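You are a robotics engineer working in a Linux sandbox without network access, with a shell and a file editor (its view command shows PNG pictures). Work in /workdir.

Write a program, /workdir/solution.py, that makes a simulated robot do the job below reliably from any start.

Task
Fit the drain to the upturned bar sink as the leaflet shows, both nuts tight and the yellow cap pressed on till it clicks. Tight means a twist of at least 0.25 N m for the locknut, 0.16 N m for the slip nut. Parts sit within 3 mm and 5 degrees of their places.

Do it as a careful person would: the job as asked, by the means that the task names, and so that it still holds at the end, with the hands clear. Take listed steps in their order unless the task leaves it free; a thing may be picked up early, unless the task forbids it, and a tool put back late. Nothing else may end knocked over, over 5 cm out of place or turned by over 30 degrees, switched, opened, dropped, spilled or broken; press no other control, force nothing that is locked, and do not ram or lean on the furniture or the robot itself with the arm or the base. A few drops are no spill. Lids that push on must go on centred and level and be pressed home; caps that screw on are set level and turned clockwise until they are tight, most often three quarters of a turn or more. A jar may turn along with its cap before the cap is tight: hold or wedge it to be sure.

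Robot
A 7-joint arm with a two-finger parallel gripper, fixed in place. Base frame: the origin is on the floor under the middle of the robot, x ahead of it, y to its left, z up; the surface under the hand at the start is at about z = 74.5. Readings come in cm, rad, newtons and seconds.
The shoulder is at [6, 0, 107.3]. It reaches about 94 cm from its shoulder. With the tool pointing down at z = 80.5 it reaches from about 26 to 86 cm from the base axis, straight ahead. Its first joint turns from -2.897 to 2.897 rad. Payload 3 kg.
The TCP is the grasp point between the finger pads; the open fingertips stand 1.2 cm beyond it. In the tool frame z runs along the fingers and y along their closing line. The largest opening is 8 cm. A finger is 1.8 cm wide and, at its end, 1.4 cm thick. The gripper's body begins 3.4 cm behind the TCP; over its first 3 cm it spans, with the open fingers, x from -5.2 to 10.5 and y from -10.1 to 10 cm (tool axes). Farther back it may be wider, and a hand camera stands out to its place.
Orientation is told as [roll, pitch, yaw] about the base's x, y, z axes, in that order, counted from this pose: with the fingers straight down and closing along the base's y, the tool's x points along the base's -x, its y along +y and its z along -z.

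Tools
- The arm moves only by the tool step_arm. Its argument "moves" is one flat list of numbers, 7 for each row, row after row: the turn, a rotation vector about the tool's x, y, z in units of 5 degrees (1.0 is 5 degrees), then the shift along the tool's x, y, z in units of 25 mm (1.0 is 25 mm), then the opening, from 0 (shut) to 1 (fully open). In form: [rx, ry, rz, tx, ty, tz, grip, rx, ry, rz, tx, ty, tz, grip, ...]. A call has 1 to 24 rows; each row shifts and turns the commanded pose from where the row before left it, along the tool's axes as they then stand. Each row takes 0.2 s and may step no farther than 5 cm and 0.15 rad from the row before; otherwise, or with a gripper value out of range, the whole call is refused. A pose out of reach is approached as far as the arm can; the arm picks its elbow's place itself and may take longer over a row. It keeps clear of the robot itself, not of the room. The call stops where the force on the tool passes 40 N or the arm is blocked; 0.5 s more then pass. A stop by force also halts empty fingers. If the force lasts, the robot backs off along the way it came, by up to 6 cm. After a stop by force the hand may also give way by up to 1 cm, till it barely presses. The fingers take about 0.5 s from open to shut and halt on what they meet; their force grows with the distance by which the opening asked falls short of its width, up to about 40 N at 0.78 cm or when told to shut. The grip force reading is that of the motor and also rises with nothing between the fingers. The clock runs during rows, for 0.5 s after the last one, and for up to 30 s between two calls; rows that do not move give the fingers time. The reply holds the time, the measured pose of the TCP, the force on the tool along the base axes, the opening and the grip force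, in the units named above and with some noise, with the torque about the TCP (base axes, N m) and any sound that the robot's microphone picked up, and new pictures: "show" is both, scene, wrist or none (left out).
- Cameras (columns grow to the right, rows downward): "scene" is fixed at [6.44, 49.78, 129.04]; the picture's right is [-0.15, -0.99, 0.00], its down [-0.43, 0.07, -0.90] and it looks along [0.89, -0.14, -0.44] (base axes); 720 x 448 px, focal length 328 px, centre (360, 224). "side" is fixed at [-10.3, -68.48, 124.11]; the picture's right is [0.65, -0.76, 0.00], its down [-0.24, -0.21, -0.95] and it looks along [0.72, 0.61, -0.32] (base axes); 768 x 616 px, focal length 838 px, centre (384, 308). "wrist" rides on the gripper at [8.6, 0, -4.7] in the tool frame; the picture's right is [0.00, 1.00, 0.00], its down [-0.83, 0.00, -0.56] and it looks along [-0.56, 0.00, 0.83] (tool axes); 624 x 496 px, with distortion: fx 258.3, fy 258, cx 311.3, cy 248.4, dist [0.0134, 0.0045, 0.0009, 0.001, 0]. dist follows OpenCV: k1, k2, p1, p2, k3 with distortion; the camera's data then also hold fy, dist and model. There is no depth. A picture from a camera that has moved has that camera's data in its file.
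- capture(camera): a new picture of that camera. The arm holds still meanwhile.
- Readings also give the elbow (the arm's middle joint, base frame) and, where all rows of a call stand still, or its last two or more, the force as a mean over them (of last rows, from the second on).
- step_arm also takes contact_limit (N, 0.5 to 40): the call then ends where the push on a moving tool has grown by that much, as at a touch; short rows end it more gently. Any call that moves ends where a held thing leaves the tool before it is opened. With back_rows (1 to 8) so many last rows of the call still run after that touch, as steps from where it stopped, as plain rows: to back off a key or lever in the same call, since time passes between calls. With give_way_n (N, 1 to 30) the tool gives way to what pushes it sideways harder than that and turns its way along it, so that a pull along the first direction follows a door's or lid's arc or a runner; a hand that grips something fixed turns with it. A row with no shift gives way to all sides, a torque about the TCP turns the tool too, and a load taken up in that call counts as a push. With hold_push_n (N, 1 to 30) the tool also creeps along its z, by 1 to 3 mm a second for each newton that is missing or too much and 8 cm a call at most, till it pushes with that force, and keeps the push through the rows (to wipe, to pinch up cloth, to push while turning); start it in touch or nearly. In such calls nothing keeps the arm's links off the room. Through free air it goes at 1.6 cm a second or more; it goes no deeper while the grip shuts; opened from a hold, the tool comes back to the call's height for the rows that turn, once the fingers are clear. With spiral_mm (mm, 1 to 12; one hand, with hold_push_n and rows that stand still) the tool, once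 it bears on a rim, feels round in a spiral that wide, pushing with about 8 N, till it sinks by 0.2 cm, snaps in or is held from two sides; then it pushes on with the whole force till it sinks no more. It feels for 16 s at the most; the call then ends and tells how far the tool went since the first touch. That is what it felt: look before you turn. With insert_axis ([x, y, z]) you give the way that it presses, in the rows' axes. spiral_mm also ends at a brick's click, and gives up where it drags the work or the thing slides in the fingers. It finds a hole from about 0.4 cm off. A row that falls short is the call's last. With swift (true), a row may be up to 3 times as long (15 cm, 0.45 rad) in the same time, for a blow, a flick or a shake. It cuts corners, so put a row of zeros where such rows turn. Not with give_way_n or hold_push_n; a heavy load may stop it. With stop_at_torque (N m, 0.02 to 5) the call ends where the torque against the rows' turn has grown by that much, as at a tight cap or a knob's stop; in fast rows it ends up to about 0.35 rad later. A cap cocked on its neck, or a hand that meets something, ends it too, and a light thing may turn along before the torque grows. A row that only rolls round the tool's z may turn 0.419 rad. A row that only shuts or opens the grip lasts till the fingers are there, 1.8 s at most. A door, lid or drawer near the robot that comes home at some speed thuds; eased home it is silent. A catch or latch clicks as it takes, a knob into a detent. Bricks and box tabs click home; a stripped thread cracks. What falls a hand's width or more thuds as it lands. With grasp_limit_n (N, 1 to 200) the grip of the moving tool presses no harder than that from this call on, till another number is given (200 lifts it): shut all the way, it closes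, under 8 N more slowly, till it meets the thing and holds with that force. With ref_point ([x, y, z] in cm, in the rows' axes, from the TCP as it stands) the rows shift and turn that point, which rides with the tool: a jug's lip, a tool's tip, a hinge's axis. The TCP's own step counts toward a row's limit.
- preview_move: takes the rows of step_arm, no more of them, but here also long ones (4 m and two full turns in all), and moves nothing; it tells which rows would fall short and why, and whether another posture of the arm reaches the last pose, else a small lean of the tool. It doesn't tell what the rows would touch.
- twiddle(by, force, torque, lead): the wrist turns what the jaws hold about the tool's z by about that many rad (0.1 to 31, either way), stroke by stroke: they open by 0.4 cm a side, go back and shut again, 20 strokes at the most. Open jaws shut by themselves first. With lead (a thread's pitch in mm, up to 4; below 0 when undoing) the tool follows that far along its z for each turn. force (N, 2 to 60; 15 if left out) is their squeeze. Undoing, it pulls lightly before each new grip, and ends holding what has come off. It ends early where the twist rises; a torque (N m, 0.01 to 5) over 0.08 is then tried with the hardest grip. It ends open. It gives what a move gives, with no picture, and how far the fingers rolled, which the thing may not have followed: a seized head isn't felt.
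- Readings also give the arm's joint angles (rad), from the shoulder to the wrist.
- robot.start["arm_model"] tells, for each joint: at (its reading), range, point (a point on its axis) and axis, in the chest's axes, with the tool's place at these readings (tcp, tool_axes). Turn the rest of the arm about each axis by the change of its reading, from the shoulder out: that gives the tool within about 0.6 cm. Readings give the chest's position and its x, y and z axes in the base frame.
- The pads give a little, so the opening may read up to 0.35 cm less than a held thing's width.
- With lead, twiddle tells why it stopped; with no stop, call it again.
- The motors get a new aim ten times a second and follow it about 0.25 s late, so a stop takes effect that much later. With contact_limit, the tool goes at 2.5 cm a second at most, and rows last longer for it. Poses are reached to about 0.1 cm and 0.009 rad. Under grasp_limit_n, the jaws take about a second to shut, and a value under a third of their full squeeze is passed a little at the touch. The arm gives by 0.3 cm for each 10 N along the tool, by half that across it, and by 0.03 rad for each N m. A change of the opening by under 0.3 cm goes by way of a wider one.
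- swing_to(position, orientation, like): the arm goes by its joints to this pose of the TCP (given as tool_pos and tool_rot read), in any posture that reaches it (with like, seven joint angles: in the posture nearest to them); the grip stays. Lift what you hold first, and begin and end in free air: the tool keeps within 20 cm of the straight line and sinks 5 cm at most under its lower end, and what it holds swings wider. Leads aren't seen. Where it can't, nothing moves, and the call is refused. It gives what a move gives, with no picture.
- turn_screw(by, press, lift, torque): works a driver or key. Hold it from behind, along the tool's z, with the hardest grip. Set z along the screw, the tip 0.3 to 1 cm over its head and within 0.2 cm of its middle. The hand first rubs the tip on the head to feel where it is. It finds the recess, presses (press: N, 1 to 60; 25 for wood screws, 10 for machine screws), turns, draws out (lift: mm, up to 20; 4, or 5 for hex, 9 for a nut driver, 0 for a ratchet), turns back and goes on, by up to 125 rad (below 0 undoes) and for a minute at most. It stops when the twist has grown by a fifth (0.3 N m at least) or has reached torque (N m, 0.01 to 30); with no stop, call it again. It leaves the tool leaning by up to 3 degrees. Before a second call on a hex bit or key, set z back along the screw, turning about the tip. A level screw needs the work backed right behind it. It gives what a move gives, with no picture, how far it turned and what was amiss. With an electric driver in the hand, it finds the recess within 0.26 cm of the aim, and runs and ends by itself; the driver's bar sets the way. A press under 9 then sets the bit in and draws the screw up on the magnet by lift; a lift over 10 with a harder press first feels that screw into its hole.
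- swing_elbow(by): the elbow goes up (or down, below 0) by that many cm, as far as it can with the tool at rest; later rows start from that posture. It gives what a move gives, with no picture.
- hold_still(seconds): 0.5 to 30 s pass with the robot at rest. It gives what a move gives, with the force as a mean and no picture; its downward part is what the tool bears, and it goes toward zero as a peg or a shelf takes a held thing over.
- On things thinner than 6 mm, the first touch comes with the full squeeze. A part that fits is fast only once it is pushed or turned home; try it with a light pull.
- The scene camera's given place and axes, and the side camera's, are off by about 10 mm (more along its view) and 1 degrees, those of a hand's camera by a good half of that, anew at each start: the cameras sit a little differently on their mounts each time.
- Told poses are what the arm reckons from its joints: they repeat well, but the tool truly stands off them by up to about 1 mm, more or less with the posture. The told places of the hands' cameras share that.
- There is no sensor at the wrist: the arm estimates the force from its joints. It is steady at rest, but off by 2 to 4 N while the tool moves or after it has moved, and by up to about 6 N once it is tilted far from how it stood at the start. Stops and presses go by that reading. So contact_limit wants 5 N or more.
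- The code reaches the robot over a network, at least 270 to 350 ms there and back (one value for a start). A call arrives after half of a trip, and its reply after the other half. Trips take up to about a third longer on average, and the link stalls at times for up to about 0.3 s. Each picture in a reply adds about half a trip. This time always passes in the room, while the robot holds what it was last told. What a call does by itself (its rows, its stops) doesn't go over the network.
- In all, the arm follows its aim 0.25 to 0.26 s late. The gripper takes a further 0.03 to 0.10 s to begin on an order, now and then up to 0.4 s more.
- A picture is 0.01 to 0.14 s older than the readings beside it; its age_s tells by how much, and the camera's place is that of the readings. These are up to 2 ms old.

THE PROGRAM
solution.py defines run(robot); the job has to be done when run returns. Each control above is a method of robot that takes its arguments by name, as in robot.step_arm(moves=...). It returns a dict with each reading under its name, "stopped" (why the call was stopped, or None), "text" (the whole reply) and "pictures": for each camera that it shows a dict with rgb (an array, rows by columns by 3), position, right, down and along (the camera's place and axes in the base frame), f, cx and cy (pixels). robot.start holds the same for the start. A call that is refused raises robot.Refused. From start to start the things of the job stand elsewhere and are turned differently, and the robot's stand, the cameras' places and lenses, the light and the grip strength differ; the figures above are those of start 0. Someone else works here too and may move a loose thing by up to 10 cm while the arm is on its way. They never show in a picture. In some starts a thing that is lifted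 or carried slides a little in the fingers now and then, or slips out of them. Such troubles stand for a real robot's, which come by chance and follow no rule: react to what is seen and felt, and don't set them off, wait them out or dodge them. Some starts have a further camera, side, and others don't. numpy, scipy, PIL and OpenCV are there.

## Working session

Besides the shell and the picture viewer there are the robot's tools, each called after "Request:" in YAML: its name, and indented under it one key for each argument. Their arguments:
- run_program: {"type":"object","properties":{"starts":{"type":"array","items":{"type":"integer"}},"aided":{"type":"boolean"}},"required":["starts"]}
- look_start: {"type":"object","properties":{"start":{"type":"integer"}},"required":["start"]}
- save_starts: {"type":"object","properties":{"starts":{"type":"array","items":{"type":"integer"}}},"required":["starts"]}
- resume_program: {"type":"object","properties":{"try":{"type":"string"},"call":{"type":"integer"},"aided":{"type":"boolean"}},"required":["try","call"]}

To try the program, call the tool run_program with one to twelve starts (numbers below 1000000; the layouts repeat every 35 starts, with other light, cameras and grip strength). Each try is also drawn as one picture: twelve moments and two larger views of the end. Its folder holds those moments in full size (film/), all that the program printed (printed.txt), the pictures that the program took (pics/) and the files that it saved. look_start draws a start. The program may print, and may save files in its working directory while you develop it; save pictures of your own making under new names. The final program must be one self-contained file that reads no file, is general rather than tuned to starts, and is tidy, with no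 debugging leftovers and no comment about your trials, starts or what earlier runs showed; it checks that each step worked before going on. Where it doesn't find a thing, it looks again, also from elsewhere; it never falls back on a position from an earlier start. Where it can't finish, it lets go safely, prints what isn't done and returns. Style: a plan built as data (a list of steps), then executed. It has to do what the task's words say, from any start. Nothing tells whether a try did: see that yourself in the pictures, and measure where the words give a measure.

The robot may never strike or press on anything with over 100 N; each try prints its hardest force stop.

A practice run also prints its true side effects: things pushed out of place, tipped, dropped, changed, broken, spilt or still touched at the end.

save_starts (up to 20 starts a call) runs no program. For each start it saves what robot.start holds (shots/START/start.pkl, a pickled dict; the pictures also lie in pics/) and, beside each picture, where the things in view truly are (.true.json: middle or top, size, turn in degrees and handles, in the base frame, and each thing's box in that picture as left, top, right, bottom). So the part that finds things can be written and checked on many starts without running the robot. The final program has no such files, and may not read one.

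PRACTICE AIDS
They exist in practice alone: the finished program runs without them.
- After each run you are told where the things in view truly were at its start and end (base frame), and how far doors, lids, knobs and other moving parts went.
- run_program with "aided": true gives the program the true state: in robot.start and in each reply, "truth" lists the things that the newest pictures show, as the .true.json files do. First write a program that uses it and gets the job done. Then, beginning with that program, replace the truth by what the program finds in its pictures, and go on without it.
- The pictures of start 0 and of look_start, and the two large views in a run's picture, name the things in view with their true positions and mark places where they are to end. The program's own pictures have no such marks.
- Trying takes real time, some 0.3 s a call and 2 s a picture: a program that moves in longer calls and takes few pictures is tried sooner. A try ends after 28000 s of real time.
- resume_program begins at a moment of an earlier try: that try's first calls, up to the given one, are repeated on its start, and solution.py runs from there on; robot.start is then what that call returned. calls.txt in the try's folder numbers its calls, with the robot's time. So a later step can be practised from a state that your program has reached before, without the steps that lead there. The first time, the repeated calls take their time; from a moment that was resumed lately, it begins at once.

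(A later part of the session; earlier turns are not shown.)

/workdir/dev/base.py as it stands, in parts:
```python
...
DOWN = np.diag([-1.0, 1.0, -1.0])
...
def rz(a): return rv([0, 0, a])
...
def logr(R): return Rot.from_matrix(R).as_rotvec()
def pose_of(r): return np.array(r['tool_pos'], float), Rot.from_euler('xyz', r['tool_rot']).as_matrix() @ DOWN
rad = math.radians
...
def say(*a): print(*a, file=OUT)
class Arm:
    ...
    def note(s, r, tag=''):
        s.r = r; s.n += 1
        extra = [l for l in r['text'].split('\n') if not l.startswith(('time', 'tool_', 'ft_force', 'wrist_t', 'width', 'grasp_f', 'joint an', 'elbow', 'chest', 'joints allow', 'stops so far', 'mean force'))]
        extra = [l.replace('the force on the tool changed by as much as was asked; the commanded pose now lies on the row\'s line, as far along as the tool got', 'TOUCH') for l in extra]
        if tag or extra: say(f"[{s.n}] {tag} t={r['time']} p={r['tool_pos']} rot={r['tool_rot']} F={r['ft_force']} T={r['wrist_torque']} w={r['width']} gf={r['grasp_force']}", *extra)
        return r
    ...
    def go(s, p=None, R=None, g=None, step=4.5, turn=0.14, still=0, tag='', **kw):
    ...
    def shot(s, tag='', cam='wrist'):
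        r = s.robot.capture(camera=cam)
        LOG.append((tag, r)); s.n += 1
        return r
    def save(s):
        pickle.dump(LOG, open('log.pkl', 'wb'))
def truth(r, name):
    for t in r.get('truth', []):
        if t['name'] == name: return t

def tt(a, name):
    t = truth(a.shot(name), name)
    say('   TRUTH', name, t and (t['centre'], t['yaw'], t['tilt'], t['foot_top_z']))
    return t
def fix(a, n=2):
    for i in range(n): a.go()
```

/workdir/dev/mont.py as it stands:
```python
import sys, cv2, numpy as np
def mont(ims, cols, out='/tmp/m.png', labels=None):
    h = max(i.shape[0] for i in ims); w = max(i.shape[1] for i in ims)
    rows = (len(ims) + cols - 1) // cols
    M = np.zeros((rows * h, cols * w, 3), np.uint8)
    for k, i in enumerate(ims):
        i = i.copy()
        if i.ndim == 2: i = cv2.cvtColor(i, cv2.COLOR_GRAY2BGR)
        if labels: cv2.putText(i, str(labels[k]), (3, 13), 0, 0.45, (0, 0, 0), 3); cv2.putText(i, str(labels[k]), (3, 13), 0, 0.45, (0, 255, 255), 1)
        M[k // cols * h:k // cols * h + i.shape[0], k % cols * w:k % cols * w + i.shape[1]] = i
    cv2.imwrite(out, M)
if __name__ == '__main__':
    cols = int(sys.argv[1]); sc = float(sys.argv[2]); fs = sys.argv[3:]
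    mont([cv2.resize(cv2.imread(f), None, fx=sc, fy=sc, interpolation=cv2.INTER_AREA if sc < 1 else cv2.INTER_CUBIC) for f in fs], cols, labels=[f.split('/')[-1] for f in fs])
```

View /tmp/m.png

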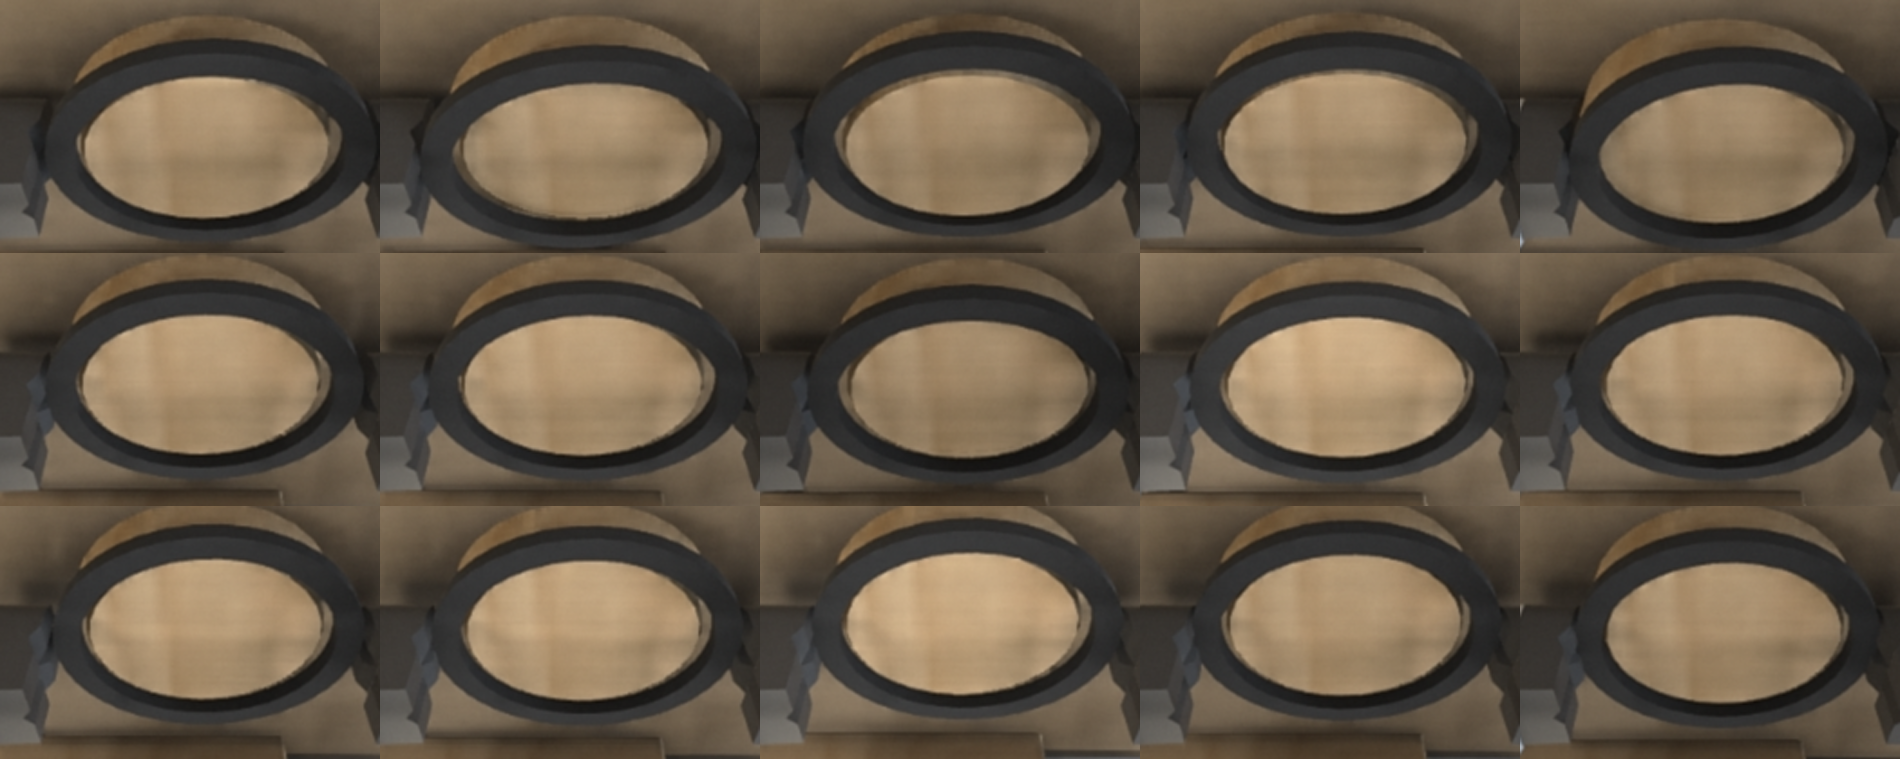

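```bash
cd /workdir; cat > dev/e3.py <<'EOF'
def run(robot):
    a = Arm(robot)
    R = rz(rad(-90)) @ DOWN
    name, xy = 'rubber gasket', [59.5, 12]
    a.go([*xy, 95], R, g=0.85)
    a.go([*xy, 80]); 
    for k in range(10):
        a.go([*xy, 77.3], step=1); fix(a, 1)
        r = a.go(g=5.8 / 8, still=4)
        r2 = a.go([*xy, 79.5], step=0.5); t = truth(a.shot(), name)
        if t['centre'][2] > 77.5: break
        a.go(g=0.85, still=3)
    say('lifted after', k)
    xy = [62, 19.5]
    a.go([*xy, 79.5], step=1); a.go([*xy, 76.95], step=0.5); a.go(g=0.85, still=3); t = tt(a, name)
    for w in (5.7, 5.5, 5.3, 5.0, 4.5, 4.0, 1, 2, 3):
        xy = t['centre'][:2]
        a.go([*xy, 76.95], step=1); fix(a, 1)
        r = a.go(g=w / 8, still=4) if w > 3 else a.go(g=0, still=12, grasp_limit_n=w)
        t0 = truth(a.shot(), name)
        r2 = a.go([*xy, 78.5], step=0.5); t = truth(a.shot(), name)
        r3 = a.go(still=10); t2 = truth(a.shot(), name)
        say(w, r['tool_pos'], r['width'], r['grasp_force'], t0['centre'], t0['yaw'], t0['tilt'], t0['size'], '->', r2['width'], r2['grasp_force'], t['centre'], t['yaw'], t['tilt'], t2['centre'])
        a.go([*xy, 77.0], step=0.5)
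        a.go(g=0.85, still=3);  t = truth(a.shot(), name)
    a.save()
EOF
cat dev/base.py dev/e3.py > solution.py
```

```text
(no output)
```

Request:
run_program:
  starts: [0]
  aided: true

```text
start 0: the program ran to its end; ended at 152 s after 110 calls; force stops 0; side effects: none; picture: runs/008_start0/film.png
truly, at the start (base frame, cm): rubber gasket middle [59.5, 12.0, 76.6], turned -90.0 degrees; friction ring middle [69.0, 12.0, 76.6], turned -90.0 degrees; flanged washer middle [67.6, -35.8, 76.3], turned 136.0 degrees; tailpiece middle [75.2, -37.3, 79.9], turned 100.0 degrees; locknut middle [46.9, 5.1, 75.0], turned -107.0 degrees; slip nut middle [50.3, -21.1, 75.4], turned -10.0 degrees; test cap middle [59.3, -37.2, 76.5], turned 70.0 degrees
truly, at the end (base frame, cm): rubber gasket middle [60.8, 19.4, 75.8], turned -79.0 degrees; friction ring middle [69.0, 12.0, 76.6], turned -90.0 degrees; flanged washer middle [67.6, -35.8, 76.3], turned 136.0 degrees; tailpiece middle [75.2, -37.3, 79.9], turned 100.0 degrees; locknut middle [46.9, 5.1, 75.0], turned -107.0 degrees; slip nut middle [50.3, -21.1, 75.4], turned -10.0 degrees; test cap middle [59.3, -37.2, 76.5], turned 70.0 degrees; sink jig board middle [67.0, -7.0, 75.7], turned -90.0 degrees; bar sink middle [67.0, -7.0, 82.9], turned -90.0 degrees; drain leaflet middle [93.4, 26.0, 87.8], turned -92.0 degrees; legs jig board middle [64.5, -7.0, 41.6], turned -90.0 degrees
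```

```bash
/workdir/dev/o | sed -e 's/rot=.*w=/w=/' | cut -c1-190; cd $(ls -d /workdir/runs/* | tail -1)/pics; python3 -c "
import cv2,sys,glob
sys.path.insert(0,'/workdir/dev')
from mont import mont
fs=sorted(glob.glob('*_wrist.png'))[-36:]
fs=fs[0::4]+fs[1::4]
def c(f,x,y,w,h): return cv2.resize(cv2.imread(f)[y:y+h,x:x+w],(210,int(210*h/w)),interpolation=cv2.INTER_CUBIC)
mont([c(f,220,245,210,170) for f in fs],9)"
```

```text
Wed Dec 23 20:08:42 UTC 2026
/workdir/runs/008_start0
lifted after 0
   TRUTH rubber gasket ([62.1, 19.4, 75.8], -90.0, 0, [75.7, 76.0])
5.7 [62.11, 19.45, 77.02] 5.73 0.5 [62.2, 19.5, 75.8] -89.0 0 [5.8, 5.8, 0.3] -> 5.71 0.0 [62.0, 19.5, 75.8] -86.0 0 [62.0, 19.5, 75.8]
5.5 [62.0, 19.43, 76.96] 5.53 0.9 [62.0, 19.4, 75.8] -85.0 0 [5.8, 5.8, 0.3] -> 5.51 0.1 [62.0, 19.4, 75.8] -81.0 0 [62.0, 19.4, 75.8]
5.3 [61.93, 19.43, 76.93] 5.29 1.5 [62.0, 19.4, 75.8] -79.0 0 [5.8, 5.8, 0.3] -> 5.26 0.1 [62.1, 19.4, 75.8] -79.0 0 [62.1, 19.4, 75.8]
5.0 [62.14, 19.41, 76.93] 5.01 2.2 [62.2, 19.4, 75.9] -79.0 0 [5.8, 5.8, 0.3] -> 4.97 0.0 [62.2, 19.4, 75.8] -79.0 0 [62.2, 19.4, 75.8]
4.5 [62.22, 19.37, 76.92] 4.49 1.2 [62.3, 19.4, 75.8] -78.0 0 [5.8, 5.8, 0.3] -> 4.47 0.1 [62.3, 19.4, 75.8] -78.0 0 [62.3, 19.4, 75.8]
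4.0 [62.35, 19.34, 76.99] 4.03 1.4 [62.4, 19.3, 75.8] -79.0 0 [5.8, 5.8, 0.3] -> 3.99 0.0 [62.4, 19.3, 75.8] -79.0 0 [62.4, 19.3, 75.8]
[82]  t=112.2 p=[62.57, 19.28, 77.74] w=3.22 gf=0.1 stopped in row 4: the held thing left the tool; the commanded pose is now the measured one
1 [62.57, 19.3, 76.92] 3.98 2.4 [62.6, 19.3, 75.8] -79.0 0 [5.8, 5.8, 0.3] -> 3.22 0.1 [62.6, 19.3, 75.8] -79.0 0 [62.6, 19.3, 75.8]
2 [60.77, 19.22, 76.97] 3.38 1.5 [60.8, 19.4, 75.8] -79.0 0 [5.8, 5.8, 0.3] -> 2.92 3.5 [60.9, 19.3, 77.3] -79.0 1 [60.9, 19.3, 77.3]
3 [60.81, 19.33, 76.94] 2.89 3.3 [60.8, 19.4, 75.8] -79.0 0 [5.8, 5.8, 0.3] -> 2.89 3.8 [60.9, 19.5, 77.4] -79.0 1 [60.9, 19.5, 77.4]
```

View /tmp/m.png

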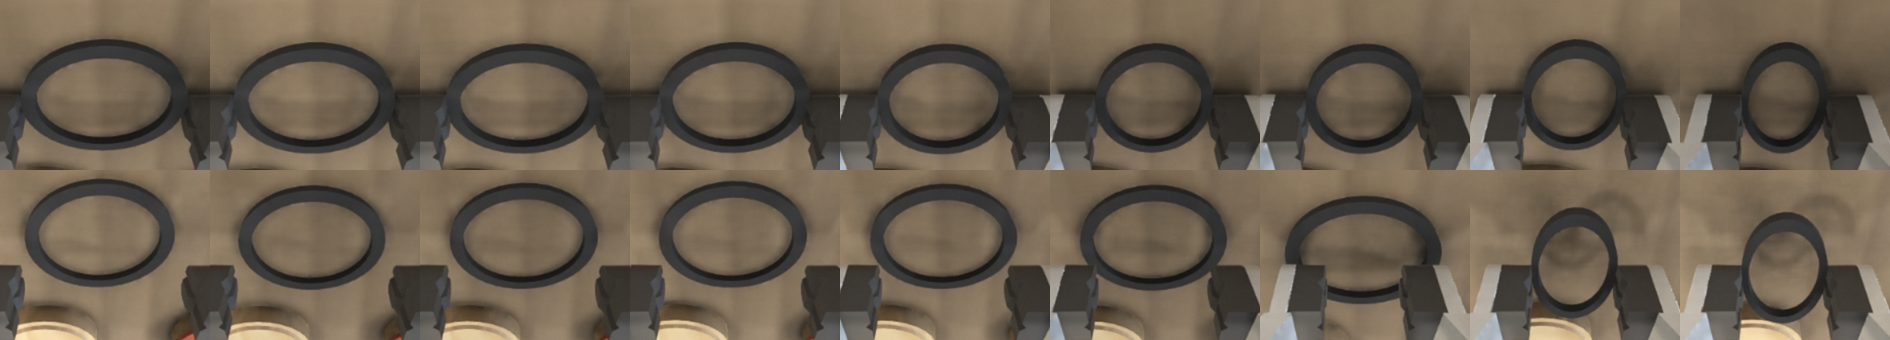

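```bash
cd /workdir; cat > dev/e3.py <<'EOF'
def run(robot):
    a = Arm(robot)
    R = rz(rad(-90)) @ DOWN
    name, c = 'rubber gasket', np.array([59.5, 12])
    off = np.array([-2.62, 0])
    a.go([*c, 95], R, g=0.2)
    a.go([*c + off, 80]); 
    for k in range(6):
        a.go([*c + off, 78.5], step=1); fix(a, 1)
        a.go([*c + off, 77.3], step=0.2, contact_limit=5, tag='touch')
        z = a.p[2]
        if k % 3 == 1: a.go([*c + off, z - 0.08], tag='press')
        if k % 3 == 2: a.go([*c + off, z + 0.05], tag='back')
        r = a.go(g=0, still=5, grasp_limit_n=10 if k < 3 else 30, tag='grip'); tt(a, name)
        r2 = a.go([*c + off, 80], step=0.5, tag='lift'); t = tt(a, name)
        if t['centre'][2] > 77.5:
            if k == 5: break
            a.go([*c + off, z + 0.1], step=0.5); fix(a, 1)
        a.go(g=0.2, still=3)
    D = np.array([67., -7.])
    a.go([*c + off, 95]); a.go([*D + off, 95]); a.go([*D + off, 92], step=1); fix(a, 1); tt(a, name)
    a.go([*D + off, 90.6], step=0.2, contact_limit=5, tag='down'); tt(a, name)
    a.go(g=0.2, still=3, tag='open'); tt(a, name)
    a.go([*D, 95], g=1); tt(a, name)
    a.save()
EOF
cat dev/base.py dev/e3.py > solution.py
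```

```text
(no output)
```

Request:
run_program:
  starts: [0]
  aided: true

```text
start 0: the program ran to its end; ended at 106 s after 75 calls; force stops 0; side effects: none; picture: runs/009_start0/film.png
truly, at the start (base frame, cm): rubber gasket middle [59.5, 12.0, 76.6], turned -90.0 degrees; friction ring middle [69.0, 12.0, 76.6], turned -90.0 degrees; flanged washer middle [67.6, -35.8, 76.3], turned 136.0 degrees; tailpiece middle [75.2, -37.3, 79.9], turned 100.0 degrees; locknut middle [46.9, 5.1, 75.0], turned -107.0 degrees; slip nut middle [50.3, -21.1, 75.4], turned -10.0 degrees; test cap middle [59.3, -37.2, 76.5], turned 70.0 degrees
truly, at the end (base frame, cm): rubber gasket middle [59.6, 12.0, 76.6], turned -92.0 degrees; friction ring middle [69.0, 12.0, 76.6], turned -90.0 degrees; flanged washer middle [67.6, -35.8, 76.3], turned 136.0 degrees; tailpiece middle [75.2, -37.3, 79.9], turned 100.0 degrees; locknut middle [46.9, 5.1, 75.0], turned -107.0 degrees; slip nut middle [50.3, -21.1, 75.4], turned -10.0 degrees; test cap middle [59.3, -37.2, 76.5], turned 70.0 degrees; bar sink middle [67.0, -7.0, 82.9], turned -90.0 degrees; sink jig board middle [67.0, -7.0, 75.7], turned -90.0 degrees; drain leaflet middle [93.4, 26.0, 87.8], turned -92.0 degrees
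```

```bash
/workdir/dev/o | sed -e 's/rot=.*F=/F=/; s/T=.*w=/w=/' | cut -c1-150; cd $(ls -d /workdir/runs/* | tail -1)/pics; python3 -c "
import cv2,sys,glob
sys.path.insert(0,'/workdir/dev')
from mont import mont
fs=sorted(glob.glob('*_wrist.png'))
fs=fs[1:3]+fs[-6:]
def c(f,x,y,w,h): return cv2.resize(cv2.imread(f)[y:y+h,x:x+w],(420,int(420*h/w)),interpolation=cv2.INTER_CUBIC)
mont([c(f,150,190,350,230) for f in fs],4)"
```

```text
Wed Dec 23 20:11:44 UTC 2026
/workdir/runs/009_start0
[5] touch t=9.4 p=[56.93, 11.98, 77.83] F=[-1.1, 0.0, 2.9] w=1.6 gf=0.1 stopped in row 7: TOUCH
[6] grip t=11.9 p=[56.89, 11.97, 77.83] F=[-2.0, 0.5, 2.2] w=0.59 gf=6.4
   TRUTH rubber gasket ([59.5, 11.9, 76.8], -89.0, 2, [76.5, 77.1])
[8] lift t=14.3 p=[56.85, 12.0, 79.97] F=[-2.0, 2.0, 0.9] w=0.59 gf=7.1
   TRUTH rubber gasket ([59.5, 12.0, 78.9], -89.0, 2, [78.7, 79.2])
[15] touch t=23.8 p=[56.88, 11.97, 77.83] F=[-3.4, 0.3, 3.1] w=1.59 gf=0.0 stopped in row 6: TOUCH
[16] press t=24.8 p=[56.89, 11.97, 77.83] F=[-3.1, 0.0, 4.8] w=1.57 gf=0.1
[17] grip t=27.4 p=[56.95, 12.0, 77.83] F=[-3.8, 1.1, 6.9] w=0.55 gf=12.0
   TRUTH rubber gasket ([59.6, 12.1, 76.8], -90.0, 3, [76.5, 77.1])
[19] lift t=29.9 p=[56.86, 11.96, 79.81] F=[-2.6, 0.3, -0.6] w=0.55 gf=13.1
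   TRUTH rubber gasket ([59.5, 12.0, 78.8], -90.0, 3, [78.5, 79.1])
[26] touch t=39.1 p=[56.95, 11.98, 77.84] F=[0.2, 0.6, 1.1] w=1.55 gf=0.1 stopped in row 6: TOUCH
[27] back t=40.1 p=[56.85, 11.99, 77.84] F=[-0.5, 1.0, 1.3] w=1.55 gf=0.0
[28] grip t=42.8 p=[56.84, 11.99, 77.93] F=[-2.5, 1.4, 1.8] w=0.55 gf=12.2
   TRUTH rubber gasket ([59.5, 12.1, 76.7], -91.0, 1, [76.5, 76.9])
[30] lift t=45.2 p=[56.83, 11.98, 79.98] F=[-1.7, 1.2, 0.0] w=0.55 gf=12.8
   TRUTH rubber gasket ([59.5, 12.0, 78.7], -91.0, 1, [78.5, 78.9])
[37] touch t=54.9 p=[56.89, 12.01, 77.83] F=[-0.8, 0.3, 3.4] w=1.55 gf=0.2 stopped in row 6: TOUCH
[38] grip t=57.7 p=[56.9, 12.01, 77.83] F=[-0.5, 0.4, 2.6] w=0.49 gf=39.7
   TRUTH rubber gasket ([59.6, 12.1, 76.7], -91.0, 1, [76.5, 76.9])
[40] lift t=60.1 p=[56.9, 12.05, 79.98] F=[-1.6, 1.3, -0.7] w=0.49 gf=40.0
   TRUTH rubber gasket ([59.6, 12.1, 78.8], -91.0, 1, [78.6, 79.0])
[42]  t=62.2 p=[56.88, 11.92, 79.12] F=[-1.6, -0.5, 1.1] w=0.0 gf=13.0 stopped in row 4: the held thing left the tool; the commanded pose is now the m
[47] touch t=69.3 p=[56.88, 11.99, 77.83] F=[-3.2, 2.9, 2.7] w=1.6 gf=0.1 stopped in row 6: TOUCH
[48] press t=70.3 p=[56.89, 11.99, 77.82] F=[-3.7, 1.8, 4.6] w=1.59 gf=0.0
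[49] grip t=72.4 p=[56.93, 12.01, 77.82] F=[-3.5, -0.7, 5.8] w=0.49 gf=40.1
   TRUTH rubber gasket ([59.6, 12.1, 76.7], -91.0, 1, [76.5, 76.9])
[51] lift t=74.8 p=[56.73, 12.0, 79.85] F=[-0.4, 0.2, 0.6] w=0.49 gf=40.2
   TRUTH rubber gasket ([59.4, 12.0, 78.7], -91.0, 1, [78.5, 78.9])
[58] touch t=84.1 p=[56.91, 11.99, 77.83] F=[-1.0, 2.0, 2.8] w=1.6 gf=0.0 stopped in row 6: TOUCH
[59] back t=85.2 p=[56.8, 12.0, 77.83] F=[-1.7, -0.5, 1.1] w=1.6 gf=0.0
[60] grip t=87.6 p=[56.89, 11.99, 77.99] F=[-2.1, -0.3, 2.2] w=0.0 gf=21.4
   TRUTH rubber gasket ([59.6, 12.0, 76.7], -92.0, 0, [76.5, 76.8])
[62] lift t=90.0 p=[56.91, 12.02, 80.01] F=[-1.2, 0.7, -2.2] w=0.0 gf=21.6
   TRUTH rubber gasket ([59.6, 12.0, 76.6], -92.0, 0, [76.5, 76.8])
   TRUTH rubber gasket ([59.6, 12.0, 76.6], -92.0, 0, [76.5, 76.8])
[70] down t=101.1 p=[64.37, -7.0, 91.26] F=[-2.1, 0.2, 2.8] w=1.6 gf=0.1 stopped in row 6: TOUCH
   TRUTH rubber gasket ([59.6, 12.0, 76.6], -92.0, 0, [76.5, 76.8])
[72] open t=103.3 p=[64.37, -6.99, 91.26] F=[-1.5, -0.2, 2.3] w=1.6 gf=0.1
   TRUTH rubber gasket ([59.6, 12.0, 76.6], -92.0, 0, [76.5, 76.8])
   TRUTH rubber gasket ([59.6, 12.0, 76.6], -92.0, 0, [76.5, 76.8])
```

View /tmp/m.png

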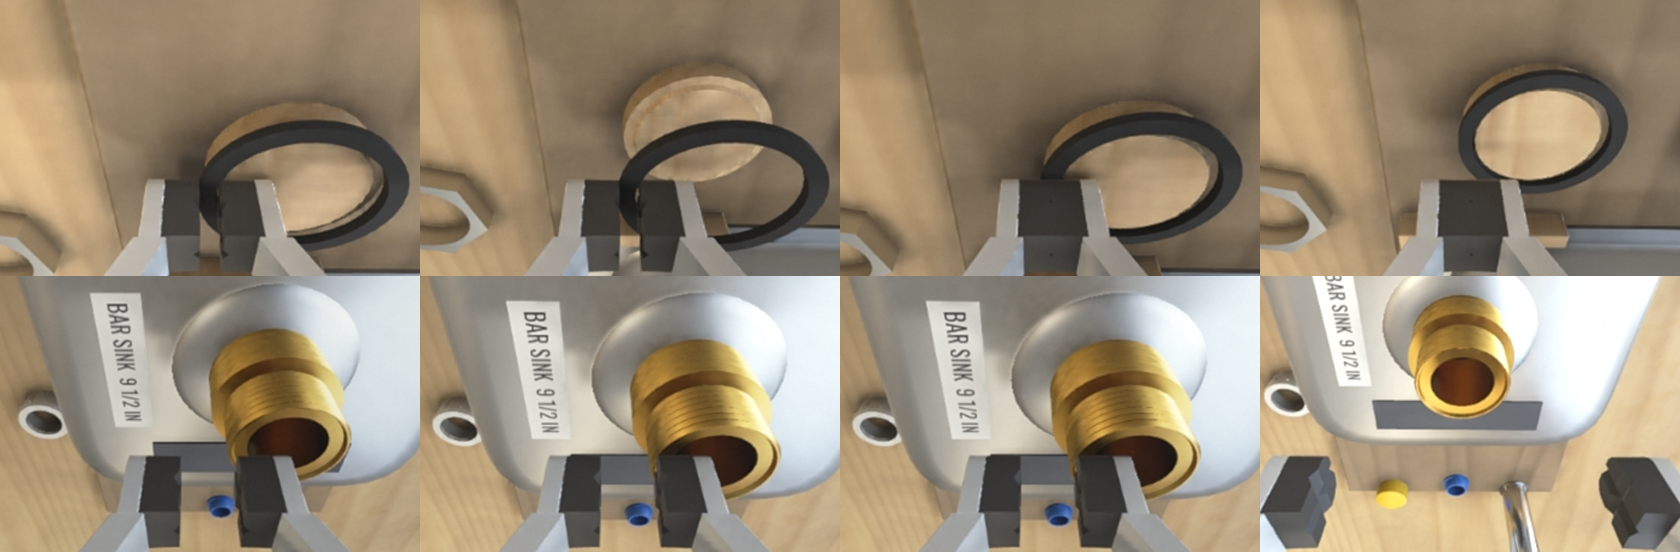

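```bash
cd /workdir; cat > dev/e4.py <<'EOF'
class Stop(Exception): pass
def need(c, m):
    if not c: say('ABORT', m); raise Stop
def where(a, name, xy, R, z=95):
    a.go([*a.p[:2], max(a.p[2], z)]); a.go([*xy, z], R)
    t = tt(a, name); c = np.array(t['centre'])
    if np.linalg.norm(c[:2] - xy) > 1: return where(a, name, c[:2], R, z)
    return t, c
def seq(a, robot):
    R = rz(rad(-90)) @ DOWN
    name, c = 'rubber gasket', np.array([59.5, 12])
    off = np.array([-2.62, 0])
    a.go([*c, 95], R, g=0.2)
    a.go([*c + off, 78.5]); fix(a, 1)
    a.go([*c + off, 77.3], step=0.2, contact_limit=5, tag='touch')
    r = a.go(g=0, still=5, grasp_limit_n=10, tag='grip'); need(r['width'] > 0.3, 'grip')
    a.go([*c + off, 80], step=0.5); t = tt(a, name)
    D = np.array([67., -7.])
    a.go([*c + off, 95]); a.go([*D + off, 95]); a.go([*D + off, 92], step=1); fix(a, 1); tt(a, name)
    a.go([*D + off, 90.6], step=0.2, contact_limit=5, tag='down'); tt(a, name)
    a.go(g=0.2, still=3, tag='open'); tt(a, name)
    a.go([*D + off, 95]); a.go([*D, 95], g=0.9); tt(a, name)
    name, xy = 'friction ring', [69, 12]
    a.go([*xy, 95]); a.go([*xy, 80]); a.go([*xy, 77.3], step=1); fix(a, 1)
    r = a.go(g=0, grasp_limit_n=10, still=6, tag='grip'); need(r['width'] > 5.5, 'grip')
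    a.go([*xy, 80], step=1); tt(a, name)
    a.go([*xy, 95]); a.go([*D, 95]); a.go([*D, 91.5], step=1); fix(a, 1); tt(a, name)
    a.go([*D, 87.6], contact_limit=5, step=0.3, tag='down'); tt(a, name)
    a.go(g=0.9, still=3); a.go([*D, 95]); tt(a, name)
    name = 'locknut'
    t, c = where(a, name, [46.9, 5.1], DOWN); xy = c[:2]
    R = rz(rad((t['yaw'] + 90 + 30) % 60 - 30)) @ DOWN
    a.go([*xy, 80], R, g=1); a.go([*xy, 75.85], step=1); fix(a, 1)
    r = a.go(g=0, grasp_limit_n=20, still=6, tag='grip'); need(r['width'] > 5.5, 'grip')
    a.go([*xy, 95]); a.go([*D, 95]); a.go([*D, 92], step=1); fix(a, 1); tt(a, name)
    a.go([*D, 87.6], contact_limit=6, step=0.3, tag='down'); tt(a, name)
    for k in range(8):
        r = a.note(robot.twiddle(by=6.28, force=15, torque=0.35, lead=2.0), 'twiddle'); tt(a, name)
        if 'tight' in r['text'] or 'twist' in r['text']: break
    a.p, a.R = pose_of(a.r); a.go(g=1, still=2); a.go([*a.p[:2], 95]); tt(a, 'bar sink')
    name = 'flanged washer'
    t, c = where(a, name, [67.6, -35.8], rz(rad(-30)) @ DOWN); xy = c[:2]
    a.go([*xy, 88], rz(rad(-30)) @ DOWN, g=0.6); a.go([*xy, 80]); a.go([*xy, 77.2], step=1, tag='at'); fix(a, 1)
    r = a.go(g=0, grasp_limit_n=10, still=6, tag='grip'); need(r['width'] > 2, 'grip'); tt(a, name)
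    a.go([*xy, 95]); a.go([*D, 95]); a.go([*D, 92.5], step=1); fix(a, 1); tt(a, name)
    a.go([*D, 90.6], contact_limit=5, step=0.2, tag='down'); tt(a, name)
    a.go(g=0.6, still=3); a.go([*D, 95]); tt(a, name)
    name = 'tailpiece'
    t, c = where(a, name, [75.2, -37.3], rz(rad(-30)) @ DOWN); xy = c[:2]
    a.go([*xy, 86], g=0.7); a.go([*xy, 82.5], step=1, tag='at'); fix(a, 1)
    r = a.go(g=0, grasp_limit_n=15, still=6, tag='grip'); need(r['width'] > 2, 'grip'); tt(a, name)
    a.go([*xy, 101]); a.go([*D, 101]); a.go([*D, 99], step=1); fix(a, 1); tt(a, name)
    a.go([*D, 96.5], contact_limit=5, step=0.2, tag='down'); tt(a, name)
    a.go(g=0.7, still=3); a.go([*D, 104]); tt(a, name)
    name = 'slip nut'
    t, c = where(a, name, [50.3, -21.1], rz(rad(-45)) @ DOWN, 104); xy = c[:2]
    a.go([*xy, 80], g=0.85); a.go([*xy, 76.1], step=1, tag='at'); fix(a, 1)
    r = a.go(g=0, grasp_limit_n=10, still=6, tag='grip'); need(r['width'] > 4, 'grip'); tt(a, name)
    a.go([*xy, 103]); a.go([*D, 103]); a.go([*D, 101], step=1); fix(a, 1); tt(a, name)
    a.go([*D, 94.5], contact_limit=5, step=0.3, tag='down'); tt(a, name)
    a.go(g=0.85, still=3, tag='open'); tt(a, name); a.go([*D, 104]); tt(a, name); tt(a, 'tailpiece')
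    a.shot('side', 'side')
def run(robot):
    a = Arm(robot)
    try: seq(a, robot)
    except Stop: pass
    a.save()
EOF
cat dev/base.py dev/e4.py > solution.py
```

```text
(no output)
```

Request:
run_program:
  starts: [0]
  aided: true

```text
start 0: the program ran to its end; ended at 304 s after 121 calls; force stops 2, the hardest at 40 N; side effects: none; picture: runs/010_start0/film.png
truly, at the start (base frame, cm): rubber gasket middle [59.5, 12.0, 76.6], turned -90.0 degrees; friction ring middle [69.0, 12.0, 76.6], turned -90.0 degrees; flanged washer middle [67.6, -35.8, 76.3], turned 136.0 degrees; tailpiece middle [75.2, -37.3, 79.9], turned 100.0 degrees; locknut middle [46.9, 5.1, 75.0], turned -107.0 degrees; slip nut middle [50.3, -21.1, 75.4], turned -10.0 degrees; test cap middle [59.3, -37.2, 76.5], turned 70.0 degrees
truly, at the end (base frame, cm): rubber gasket middle [67.1, -7.0, 86.6], turned -91.0 degrees; friction ring middle [67.1, -7.0, 86.9], turned -92.0 degrees; tailpiece middle [67.0, -7.0, 94.4], turned 101.0 degrees; locknut middle [67.1, -7.0, 87.5], turned 120.0 degrees; slip nut middle [50.3, -21.1, 75.4], turned -10.0 degrees; test cap middle [59.3, -37.2, 76.5], turned 70.0 degrees; bar sink middle [67.1, -7.0, 82.9], turned -92.0 degrees; sink jig board middle [67.0, -7.0, 75.7], turned -90.0 degrees
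```

```bash
/workdir/dev/o | sed -e 's/rot=.*F=/F=/; s/T=.*w=/w=/' | cut -c1-330
```

```text
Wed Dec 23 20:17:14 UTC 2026
/workdir/runs/010_start0
[4] touch t=7.9 p=[56.93, 12.0, 77.82] F=[-1.1, -0.6, 2.0] w=1.6 gf=0.1 stopped in row 6: TOUCH
[5] grip t=10.6 p=[56.93, 12.0, 77.82] F=[-1.5, 0.1, 1.1] w=0.59 gf=7.3
   TRUTH rubber gasket ([59.5, 11.9, 79.0], -90.0, 3, [78.7, 79.3])
   TRUTH rubber gasket ([67.0, -7.1, 91.0], -90.0, 3, [90.7, 91.3])
[13] down t=21.9 p=[64.35, -6.98, 91.27] F=[-1.2, 0.4, 2.3] w=0.59 gf=7.5 stopped in row 6: TOUCH
   TRUTH rubber gasket ([67.0, -7.0, 90.3], -90.0, 3, [90.0, 90.6])
[15] open t=24.1 p=[64.36, -6.98, 91.27] F=[-2.2, 1.1, 1.8] w=1.59 gf=0.0
   TRUTH rubber gasket ([67.1, -7.0, 86.6], -90.0, 0, [86.5, 86.8])
   TRUTH rubber gasket ([67.1, -7.0, 86.6], -90.0, 0, [86.5, 86.8])
[24] grip t=36.3 p=[68.94, 12.02, 77.25] F=[-0.2, 0.4, 1.1] w=5.79 gf=10.6
   TRUTH friction ring ([69.0, 11.9, 79.4], -90.0, 1, [79.3, 79.6])
   TRUTH friction ring ([67.1, -7.0, 90.9], -90.0, 1, [90.8, 91.1])
[32] down t=48.9 p=[66.97, -6.96, 87.97] F=[-1.6, -0.7, 3.4] w=5.79 gf=10.4 stopped in row 14: TOUCH
   TRUTH friction ring ([67.0, -7.0, 87.3], -90.0, 1, [87.2, 87.5])
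   TRUTH friction ring ([67.0, -7.0, 86.9], -90.0, 0, [86.8, 87.0])
   TRUTH locknut ([46.9, 5.1, 75.0], -107.0, 0, [74.5, 75.5])
[43] grip t=64.9 p=[46.89, 4.99, 75.88] F=[-1.4, -1.4, 0.8] w=5.66 gf=18.8
   TRUTH locknut ([67.1, -6.9, 91.2], -107.0, 0, [90.6, 91.7])
[49] down t=75.4 p=[67.07, -6.96, 89.6] F=[-1.5, -1.4, -0.7] w=5.66 gf=19.1 stopped in row 10: TOUCH
   TRUTH locknut ([67.1, -7.0, 88.7], -107.0, 0, [88.2, 89.3])
[51] twiddle t=104.2 p=[66.94, -6.98, 89.4] F=[-1.1, -0.3, 0.7] w=7.15 gf=0.0 fingers rolled: 6.283 strokes: 4
   TRUTH locknut ([67.0, -7.0, 88.2], -107.0, 0, [87.7, 88.7])
[53] twiddle t=134.5 p=[66.96, -7.0, 89.25] F=[-2.9, 0.4, 1.7] w=7.15 gf=0.0 fingers rolled: 6.283 strokes: 4
   TRUTH locknut ([67.0, -7.0, 88.0], -108.0, 0, [87.5, 88.5])
[55] twiddle t=164.4 p=[66.99, -6.98, 89.1] F=[-3.2, -0.1, 0.5] w=7.15 gf=0.1 fingers rolled: 6.283 strokes: 4
   TRUTH locknut ([67.0, -7.0, 87.8], -107.0, 0, [87.3, 88.3])
[57] twiddle t=194.7 p=[66.98, -7.01, 88.99] F=[-2.0, 0.2, 0.5] w=7.15 gf=0.1 fingers rolled: 6.283 strokes: 4
   TRUTH locknut ([67.0, -7.0, 87.6], -107.0, 0, [87.1, 88.1])
[59] twiddle t=219.9 p=[67.03, -7.01, 88.87] F=[-1.6, -0.3, 0.5] w=7.16 gf=0.0 fingers rolled: 2.164 strokes: 4 stopped: the twist at the wrist rose to the torque asked for
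   TRUTH locknut ([67.0, -7.0, 87.5], 119.0, 0, [87.0, 88.0])
   TRUTH bar sink ([67.0, -7.0, 82.9], -92.0, 0, [75.7, 90.1])
   TRUTH flanged washer ([67.6, -35.8, 76.3], 136.0, 0, [75.7, 76.8])
[69] at t=232.5 p=[67.67, -35.76, 77.2] F=[-2.5, 1.5, 2.4] w=4.84 gf=0.0
[71] grip t=235.8 p=[67.65, -35.72, 77.21] F=[-2.1, 0.5, 1.6] w=2.67 gf=9.8
   TRUTH flanged washer ([67.6, -35.7, 76.3], 136.0, 0, [75.7, 76.9])
   TRUTH flanged washer ([67.0, -7.0, 91.6], 136.0, 0, [91.0, 92.2])
[78] down t=245.9 p=[66.98, -6.99, 91.45] F=[-2.7, 0.3, 3.6] w=2.67 gf=9.8 stopped in row 8: TOUCH
   TRUTH flanged washer ([67.0, -7.0, 90.5], 136.0, 0, [89.9, 91.1])
   TRUTH flanged washer ([67.0, -7.0, 90.5], 136.0, 0, [89.9, 91.1])
   TRUTH tailpiece ([75.2, -37.3, 79.9], 100.0, 0, [75.7, 84.2])
[87] at t=257.0 p=[75.22, -37.23, 82.52] F=[-0.4, 2.1, 3.2] w=5.56 gf=0.1
[89] grip t=260.3 p=[75.24, -37.28, 82.56] F=[-0.7, 0.2, -0.4] w=3.15 gf=12.1
   TRUTH tailpiece ([75.2, -37.3, 79.9], 100.0, 0, [75.7, 84.2])
   TRUTH tailpiece ([67.0, -6.9, 96.4], 101.0, 1, [92.1, 100.7])
[96] down t=272.4 p=[67.01, -6.96, 97.07] F=[0.1, 1.1, 2.9] w=3.15 gf=12.7 stopped in row 12: TOUCH
   TRUTH tailpiece ([67.0, -6.9, 94.4], 100.0, 0, [90.2, 98.7])
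   TRUTH tailpiece ([67.0, -6.9, 94.4], 100.0, 0, [90.2, 98.7])
   TRUTH slip nut ([50.3, -21.1, 75.4], -10.0, 0, [74.5, 76.3])
[104]  t=283.1 p=[50.19, -21.24, 80.86] F=[-0.6, 0.7, 1.5] w=6.75 gf=0.1 stopped in row 6: the force on the tool passed its limit at 40 N (the readings are from after the stop); the commanded pose is now the measured one
[105] at t=284.5 p=[50.17, -21.3, 80.39] F=[-2.4, 0.1, 1.1] w=6.75 gf=0.0 stopped in row 3: the force on the tool passed its limit at 40 N (the readings are from after the stop); the commanded pose is now the measured one
[107] grip t=287.9 p=[50.17, -21.31, 80.4] F=[-1.4, -0.1, 0.3] w=4.06 gf=0.0
   TRUTH slip nut ([50.3, -21.1, 75.4], -10.0, 0, [74.5, 76.3])
   TRUTH slip nut ([50.3, -21.1, 75.4], -10.0, 0, [74.5, 76.3])
[114] down t=297.7 p=[67.04, -6.98, 99.87] F=[-1.8, -0.7, 2.9] w=0.0 gf=15.1 stopped in row 6: TOUCH
   TRUTH slip nut ([50.3, -21.1, 75.4], -10.0, 0, [74.5, 76.3])
[116] open t=300.4 p=[67.05, -6.98, 99.91] F=[-1.0, -0.6, 0.6] w=6.8 gf=0.0
   TRUTH slip nut ([50.3, -21.1, 75.4], -10.0, 0, [74.5, 76.3])
   TRUTH slip nut ([50.3, -21.1, 75.4], -10.0, 0, [74.5, 76.3])
   TRUTH tailpiece ([67.0, -7.0, 94.4], 101.0, 0, [90.2, 98.7])
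```

```bash
cd /workdir; sed -n 99,104p runs/010_start0/calls.txt; python3 - <<'EOF'
s=open('dev/e4.py').read()
open('dev/base.py','a').write(s[:s.index('def seq')]+'''
def run(robot):
    a = Arm(robot)
    try: seq(a, robot)
    except Stop: pass
    a.save()
def side(az, pitch):
    """tool pointing horizontally along azimuth az, pitched down, camera up"""
    z = np.array([math.cos(az) * math.cos(pitch), math.sin(az) * math.cos(pitch), -math.sin(pitch)])
    y = np.array([math.sin(az), -math.cos(az), 0])
    return np.column_stack([np.cross(y, z), y, z])
def rpy(R): return [float(v) for v in Rot.from_matrix(R @ DOWN).as_euler('xyz')]
''')
EOF
cat > dev/e5.py <<'EOF'
def seq(a, robot):
    D = np.array([67., -7.]); name = 'slip nut'; a.g = 0.85
    t, c = where(a, name, [50.3, -21.1], rz(rad(45)) @ DOWN, 104); xy = c[:2]
    a.go([*xy, 80], g=0.85); a.go([*xy, 76.5], step=1, tag='at'); fix(a, 1)
    r = a.go(g=0, grasp_limit_n=10, still=6, tag='grip'); need(r['width'] > 4.5, 'grip'); tt(a, name)
    a.go([*xy, 103]); a.go([*D, 103]); a.go([*D, 101], step=1); fix(a, 1); tt(a, name)
    a.go([*D, 94.5], contact_limit=5, step=0.3, tag='down'); tt(a, name)
    a.go(g=0.85, still=3, tag='open'); tt(a, name); a.go([*D, 104]); tt(a, name); tt(a, 'tailpiece')
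    a.go([50, -25, 108], DOWN)
    for az in range(-150, 151, 30):
        R = side(rad(az), rad(8)); p = np.array([*D, 90.3])
        p0, R0 = pose_of(a.r)
        w = logr(R0.T @ R)
        r = robot.preview_move(moves=[float(x) for x in [*(w / rad(5)), *(R0.T @ (p - p0) / 2.5), 1]])
        say(az, r['text'])
EOF
cat dev/base.py dev/e5.py > solution.py
```

```text
99 276.8 s step_arm
100 277.1 s capture
101 278.4 s step_arm
102 280.2 s step_arm
103 280.6 s capture
104 283.1 s step_arm
```

Request:
resume_program:
  try: "010_start0"
  call: 101
  aided: true

```text
start 0: the program ran to its end; ended at 316 s after 32 calls; force stops 1, the hardest at 40 N; side effects: none; picture: runs/011_start0/film.png
truly, at the start (base frame, cm): rubber gasket middle [59.5, 12.0, 76.6], turned -90.0 degrees; friction ring middle [69.0, 12.0, 76.6], turned -90.0 degrees; flanged washer middle [67.6, -35.8, 76.3], turned 136.0 degrees; tailpiece middle [75.2, -37.3, 79.9], turned 100.0 degrees; locknut middle [46.9, 5.1, 75.0], turned -107.0 degrees; slip nut middle [50.3, -21.1, 75.4], turned -10.0 degrees; test cap middle [59.3, -37.2, 76.5], turned 70.0 degrees
truly, at the end (base frame, cm): rubber gasket middle [67.1, -7.0, 86.6], turned -92.0 degrees; friction ring middle [67.0, -7.0, 86.9], turned -92.0 degrees; flanged washer middle [67.0, -7.0, 90.5], turned 136.0 degrees; tailpiece middle [67.0, -6.9, 94.4], turned 101.0 degrees; locknut middle [67.0, -7.0, 87.5], turned 119.0 degrees; slip nut middle [67.0, -7.0, 90.6], turned -10.0 degrees; test cap middle [59.3, -37.2, 76.5], turned 70.0 degrees; bar sink middle [67.0, -7.0, 82.9], turned -92.0 degrees; sink jig board middle [67.0, -7.0, 75.7], turned -90.0 degrees
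```

```bash
/workdir/dev/o | sed -e 's/rot=.*F=/F=/; s/T=.*w=/w=/' | cut -c1-330
```

```text
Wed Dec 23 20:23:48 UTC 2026
/workdir/runs/011_start0
   TRUTH slip nut ([50.3, -21.1, 75.4], -10.0, 0, [74.5, 76.3])
[5] at t=287.1 p=[50.26, -21.11, 76.89] F=[0.3, 0.1, 1.3] w=6.75 gf=0.0 stopped in row 4: the force on the tool passed its limit at 40 N (the readings are from after the stop); the commanded pose is now the measured one
[7] grip t=291.9 p=[50.28, -21.11, 76.89] F=[0.2, -0.4, 1.6] w=4.72 gf=11.1
   TRUTH slip nut ([50.3, -21.1, 75.4], -10.0, 0, [74.5, 76.3])
   TRUTH slip nut ([67.0, -7.1, 99.5], -10.0, 0, [98.6, 100.4])
[14] down t=304.7 p=[67.05, -7.0, 95.22] F=[-2.5, 0.5, 3.5] w=4.72 gf=12.0 stopped in row 22: TOUCH
   TRUTH slip nut ([67.1, -7.0, 93.7], -10.0, 0, [92.8, 94.6])
[16] open t=307.1 p=[67.05, -6.99, 95.23] F=[-1.6, 1.1, 2.9] w=6.83 gf=0.2
   TRUTH slip nut ([67.0, -7.0, 90.6], -10.0, 0, [89.7, 91.5])
   TRUTH slip nut ([67.0, -7.0, 90.6], -10.0, 0, [89.7, 91.5])
   TRUTH tailpiece ([67.0, -6.9, 94.4], 101.0, 0, [90.2, 98.7])
-150 would fall short: row 1 (row 1: the arm is stretched; short by 3.7 cm and 0.192 rad; no clear posture reaches the last pose from here; it does with the tool turned by [-0.07, -0.035, 0.524] rad about the base axes)
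-120 every row is in reach
-90 every row is in reach
-60 every row is in reach
-30 every row is in reach
0 every row is in reach
30 every row is in reach
60 every row is in reach
90 every row is in reach
120 every row is in reach
150 would fall short: row 1 (row 1: the arm is stretched; short by 7.3 cm and 0.367 rad; no clear posture reaches the last pose from here)
```

```bash
cd /workdir; tail -14 runs/011_start0/calls.txt | head -5; cat >> dev/base.py <<'EOF'
def orbit(a, c, ang, n=None, dz=0.0, g=None, tag='', **kw):
    """turn the hand about the vertical through c"""
    if g is not None: a.g = g
    n = n or max(1, math.ceil(abs(ang) / 0.14))
    p, R = pose_of(a.r); c = np.array([c[0], c[1], 0.0]); rows = []
    for i in range(n):
        Q = rz(ang / n); p1 = c + Q @ (p - c) + [0, 0, dz / n]
        rows += [*(R.T @ [0, 0, ang / n] / rad(5)), *(R.T @ (p1 - p) / 2.5), a.g]
        p, R = p1, Q @ R
    r = a.note(a.robot.step_arm(moves=[float(x) for x in rows], **kw), tag)
    a.p, a.R = pose_of(r)
    return r
EOF
cat > dev/e5.py <<'EOF'
def seq(a, robot):
    D = np.array([67., -7.]); name = 'slip nut'; a.g = 0.9
    R = side(rad(0), rad(8)); c = np.array([*D, 90.6])
    pre = c - R[:, 2] * 8 + [0, 0, 6]
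    r = a.note(robot.swing_to(position=[float(x) for x in pre], orientation=rpy(R)), 'swing'); say(r['joint angles'], r['elbow'])
    a.p, a.R = pre, R
    a.go(c - R[:, 2] * 6, R, g=0.9, contact_limit=6, tag='low'); a.shot('side', 'side'); tt(a, name)
    r = a.go(c - R[:, 2] * 0.35, R, contact_limit=6, step=0.5, tag='in'); a.shot('side', 'side'); tt(a, name)
    need(not r['stopped'], 'in')
    for ang in (40, 40, -40, -40, -40, -40, 80):
        r = orbit(a, D, rad(ang), tag=f'orbit {ang}'); say(r['joint angles'], r['elbow'])
        need(not r['stopped'], 'orbit')
        a.shot('side', 'side')
    tt(a, name)
EOF
cat dev/base.py dev/e5.py > solution.py
```

```text
120 309.2 s capture
121 309.8 s capture
122 312.0 s step_arm
123 312.4 s preview_move
124 312.7 s preview_move
```

Request:
resume_program:
  try: "011_start0"
  call: 123
  aided: true

```text
start 0: the program crashed; ended at 313 s after 1 calls; force stops 1, the hardest at 40 N; side effects: none; picture: runs/012_start0/film.png
truly, at the start (base frame, cm): rubber gasket middle [59.5, 12.0, 76.6], turned -90.0 degrees; friction ring middle [69.0, 12.0, 76.6], turned -90.0 degrees; flanged washer middle [67.6, -35.8, 76.3], turned 136.0 degrees; tailpiece middle [75.2, -37.3, 79.9], turned 100.0 degrees; locknut middle [46.9, 5.1, 75.0], turned -107.0 degrees; slip nut middle [50.3, -21.1, 75.4], turned -10.0 degrees; test cap middle [59.3, -37.2, 76.5], turned 70.0 degrees
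truly, at the end (base frame, cm): rubber gasket middle [67.1, -7.0, 86.6], turned -92.0 degrees; friction ring middle [67.0, -7.0, 86.9], turned -92.0 degrees; tailpiece middle [67.0, -6.9, 94.4], turned 101.0 degrees; locknut middle [67.0, -7.0, 87.5], turned 119.0 degrees; slip nut middle [67.0, -7.0, 90.6], turned -10.0 degrees; test cap middle [59.3, -37.2, 76.5], turned 70.0 degrees; bar sink middle [67.0, -7.0, 82.9], turned -92.0 degrees; sink jig board middle [67.0, -7.0, 75.7], turned -90.0 degrees
Traceback (most recent call last):
  File "solution.py", line 73, in run
    try: seq(a, robot)
         ~~~^^^^^^^^^^
  File "solution.py", line 98, in seq
    r = a.note(robot.swing_to(position=[float(x) for x in pre], orientation=rpy(R)), 'swing'); say(r['joint angles'], r['elbow'])
               ~~~~~~~~~~~~~~^^^^^^^^^^^^^^^^^^^^^^^^^^^^^^^^^^^^^^^^^^^^^^^^^^^^^^
Refused: it found no way there; nothing moved
```

```bash
/workdir/dev/o | cut -c1-330
```

```text
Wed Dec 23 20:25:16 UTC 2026
/workdir/runs/012_start0
```

```bash
cd /workdir; cat > dev/e5.py <<'EOF'
def seq(a, robot):
    D = np.array([67., -7.]); name = 'slip nut'; a.g = 0.9
    az = rad(80)
    R = side(az, rad(8)); c = np.array([*D, 90.6])
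    pre = c - R[:, 2] * 10 + [0, 0, 14]
    r = a.go(pre, side(az, rad(90)), tag='pre'); say(r['joint angles'], r['elbow'])
    r = a.go(pre, R, tag='pitch'); say(r['joint angles'], r['elbow'])
    r = a.go(c - R[:, 2] * 6, R, g=0.9, contact_limit=8, tag='low'); a.shot('side', 'side'); tt(a, name)
    need(not r['stopped'], 'low')
    r = a.go(c - R[:, 2] * 0.35, R, contact_limit=8, step=0.5, tag='in'); a.shot('side', 'side'); tt(a, name)
    need(not r['stopped'], 'in')
    for ang in (25, -25, -25, -25, -25, -25, 100):
        r = orbit(a, D, rad(ang), tag=f'orbit {ang}'); say(r['joint angles'], r['elbow'])
        need(not r['stopped'], 'orbit')
        a.shot('side', 'side')
    tt(a, name)
EOF
cat dev/base.py dev/e5.py > solution.py
```

```text
(no output)
```

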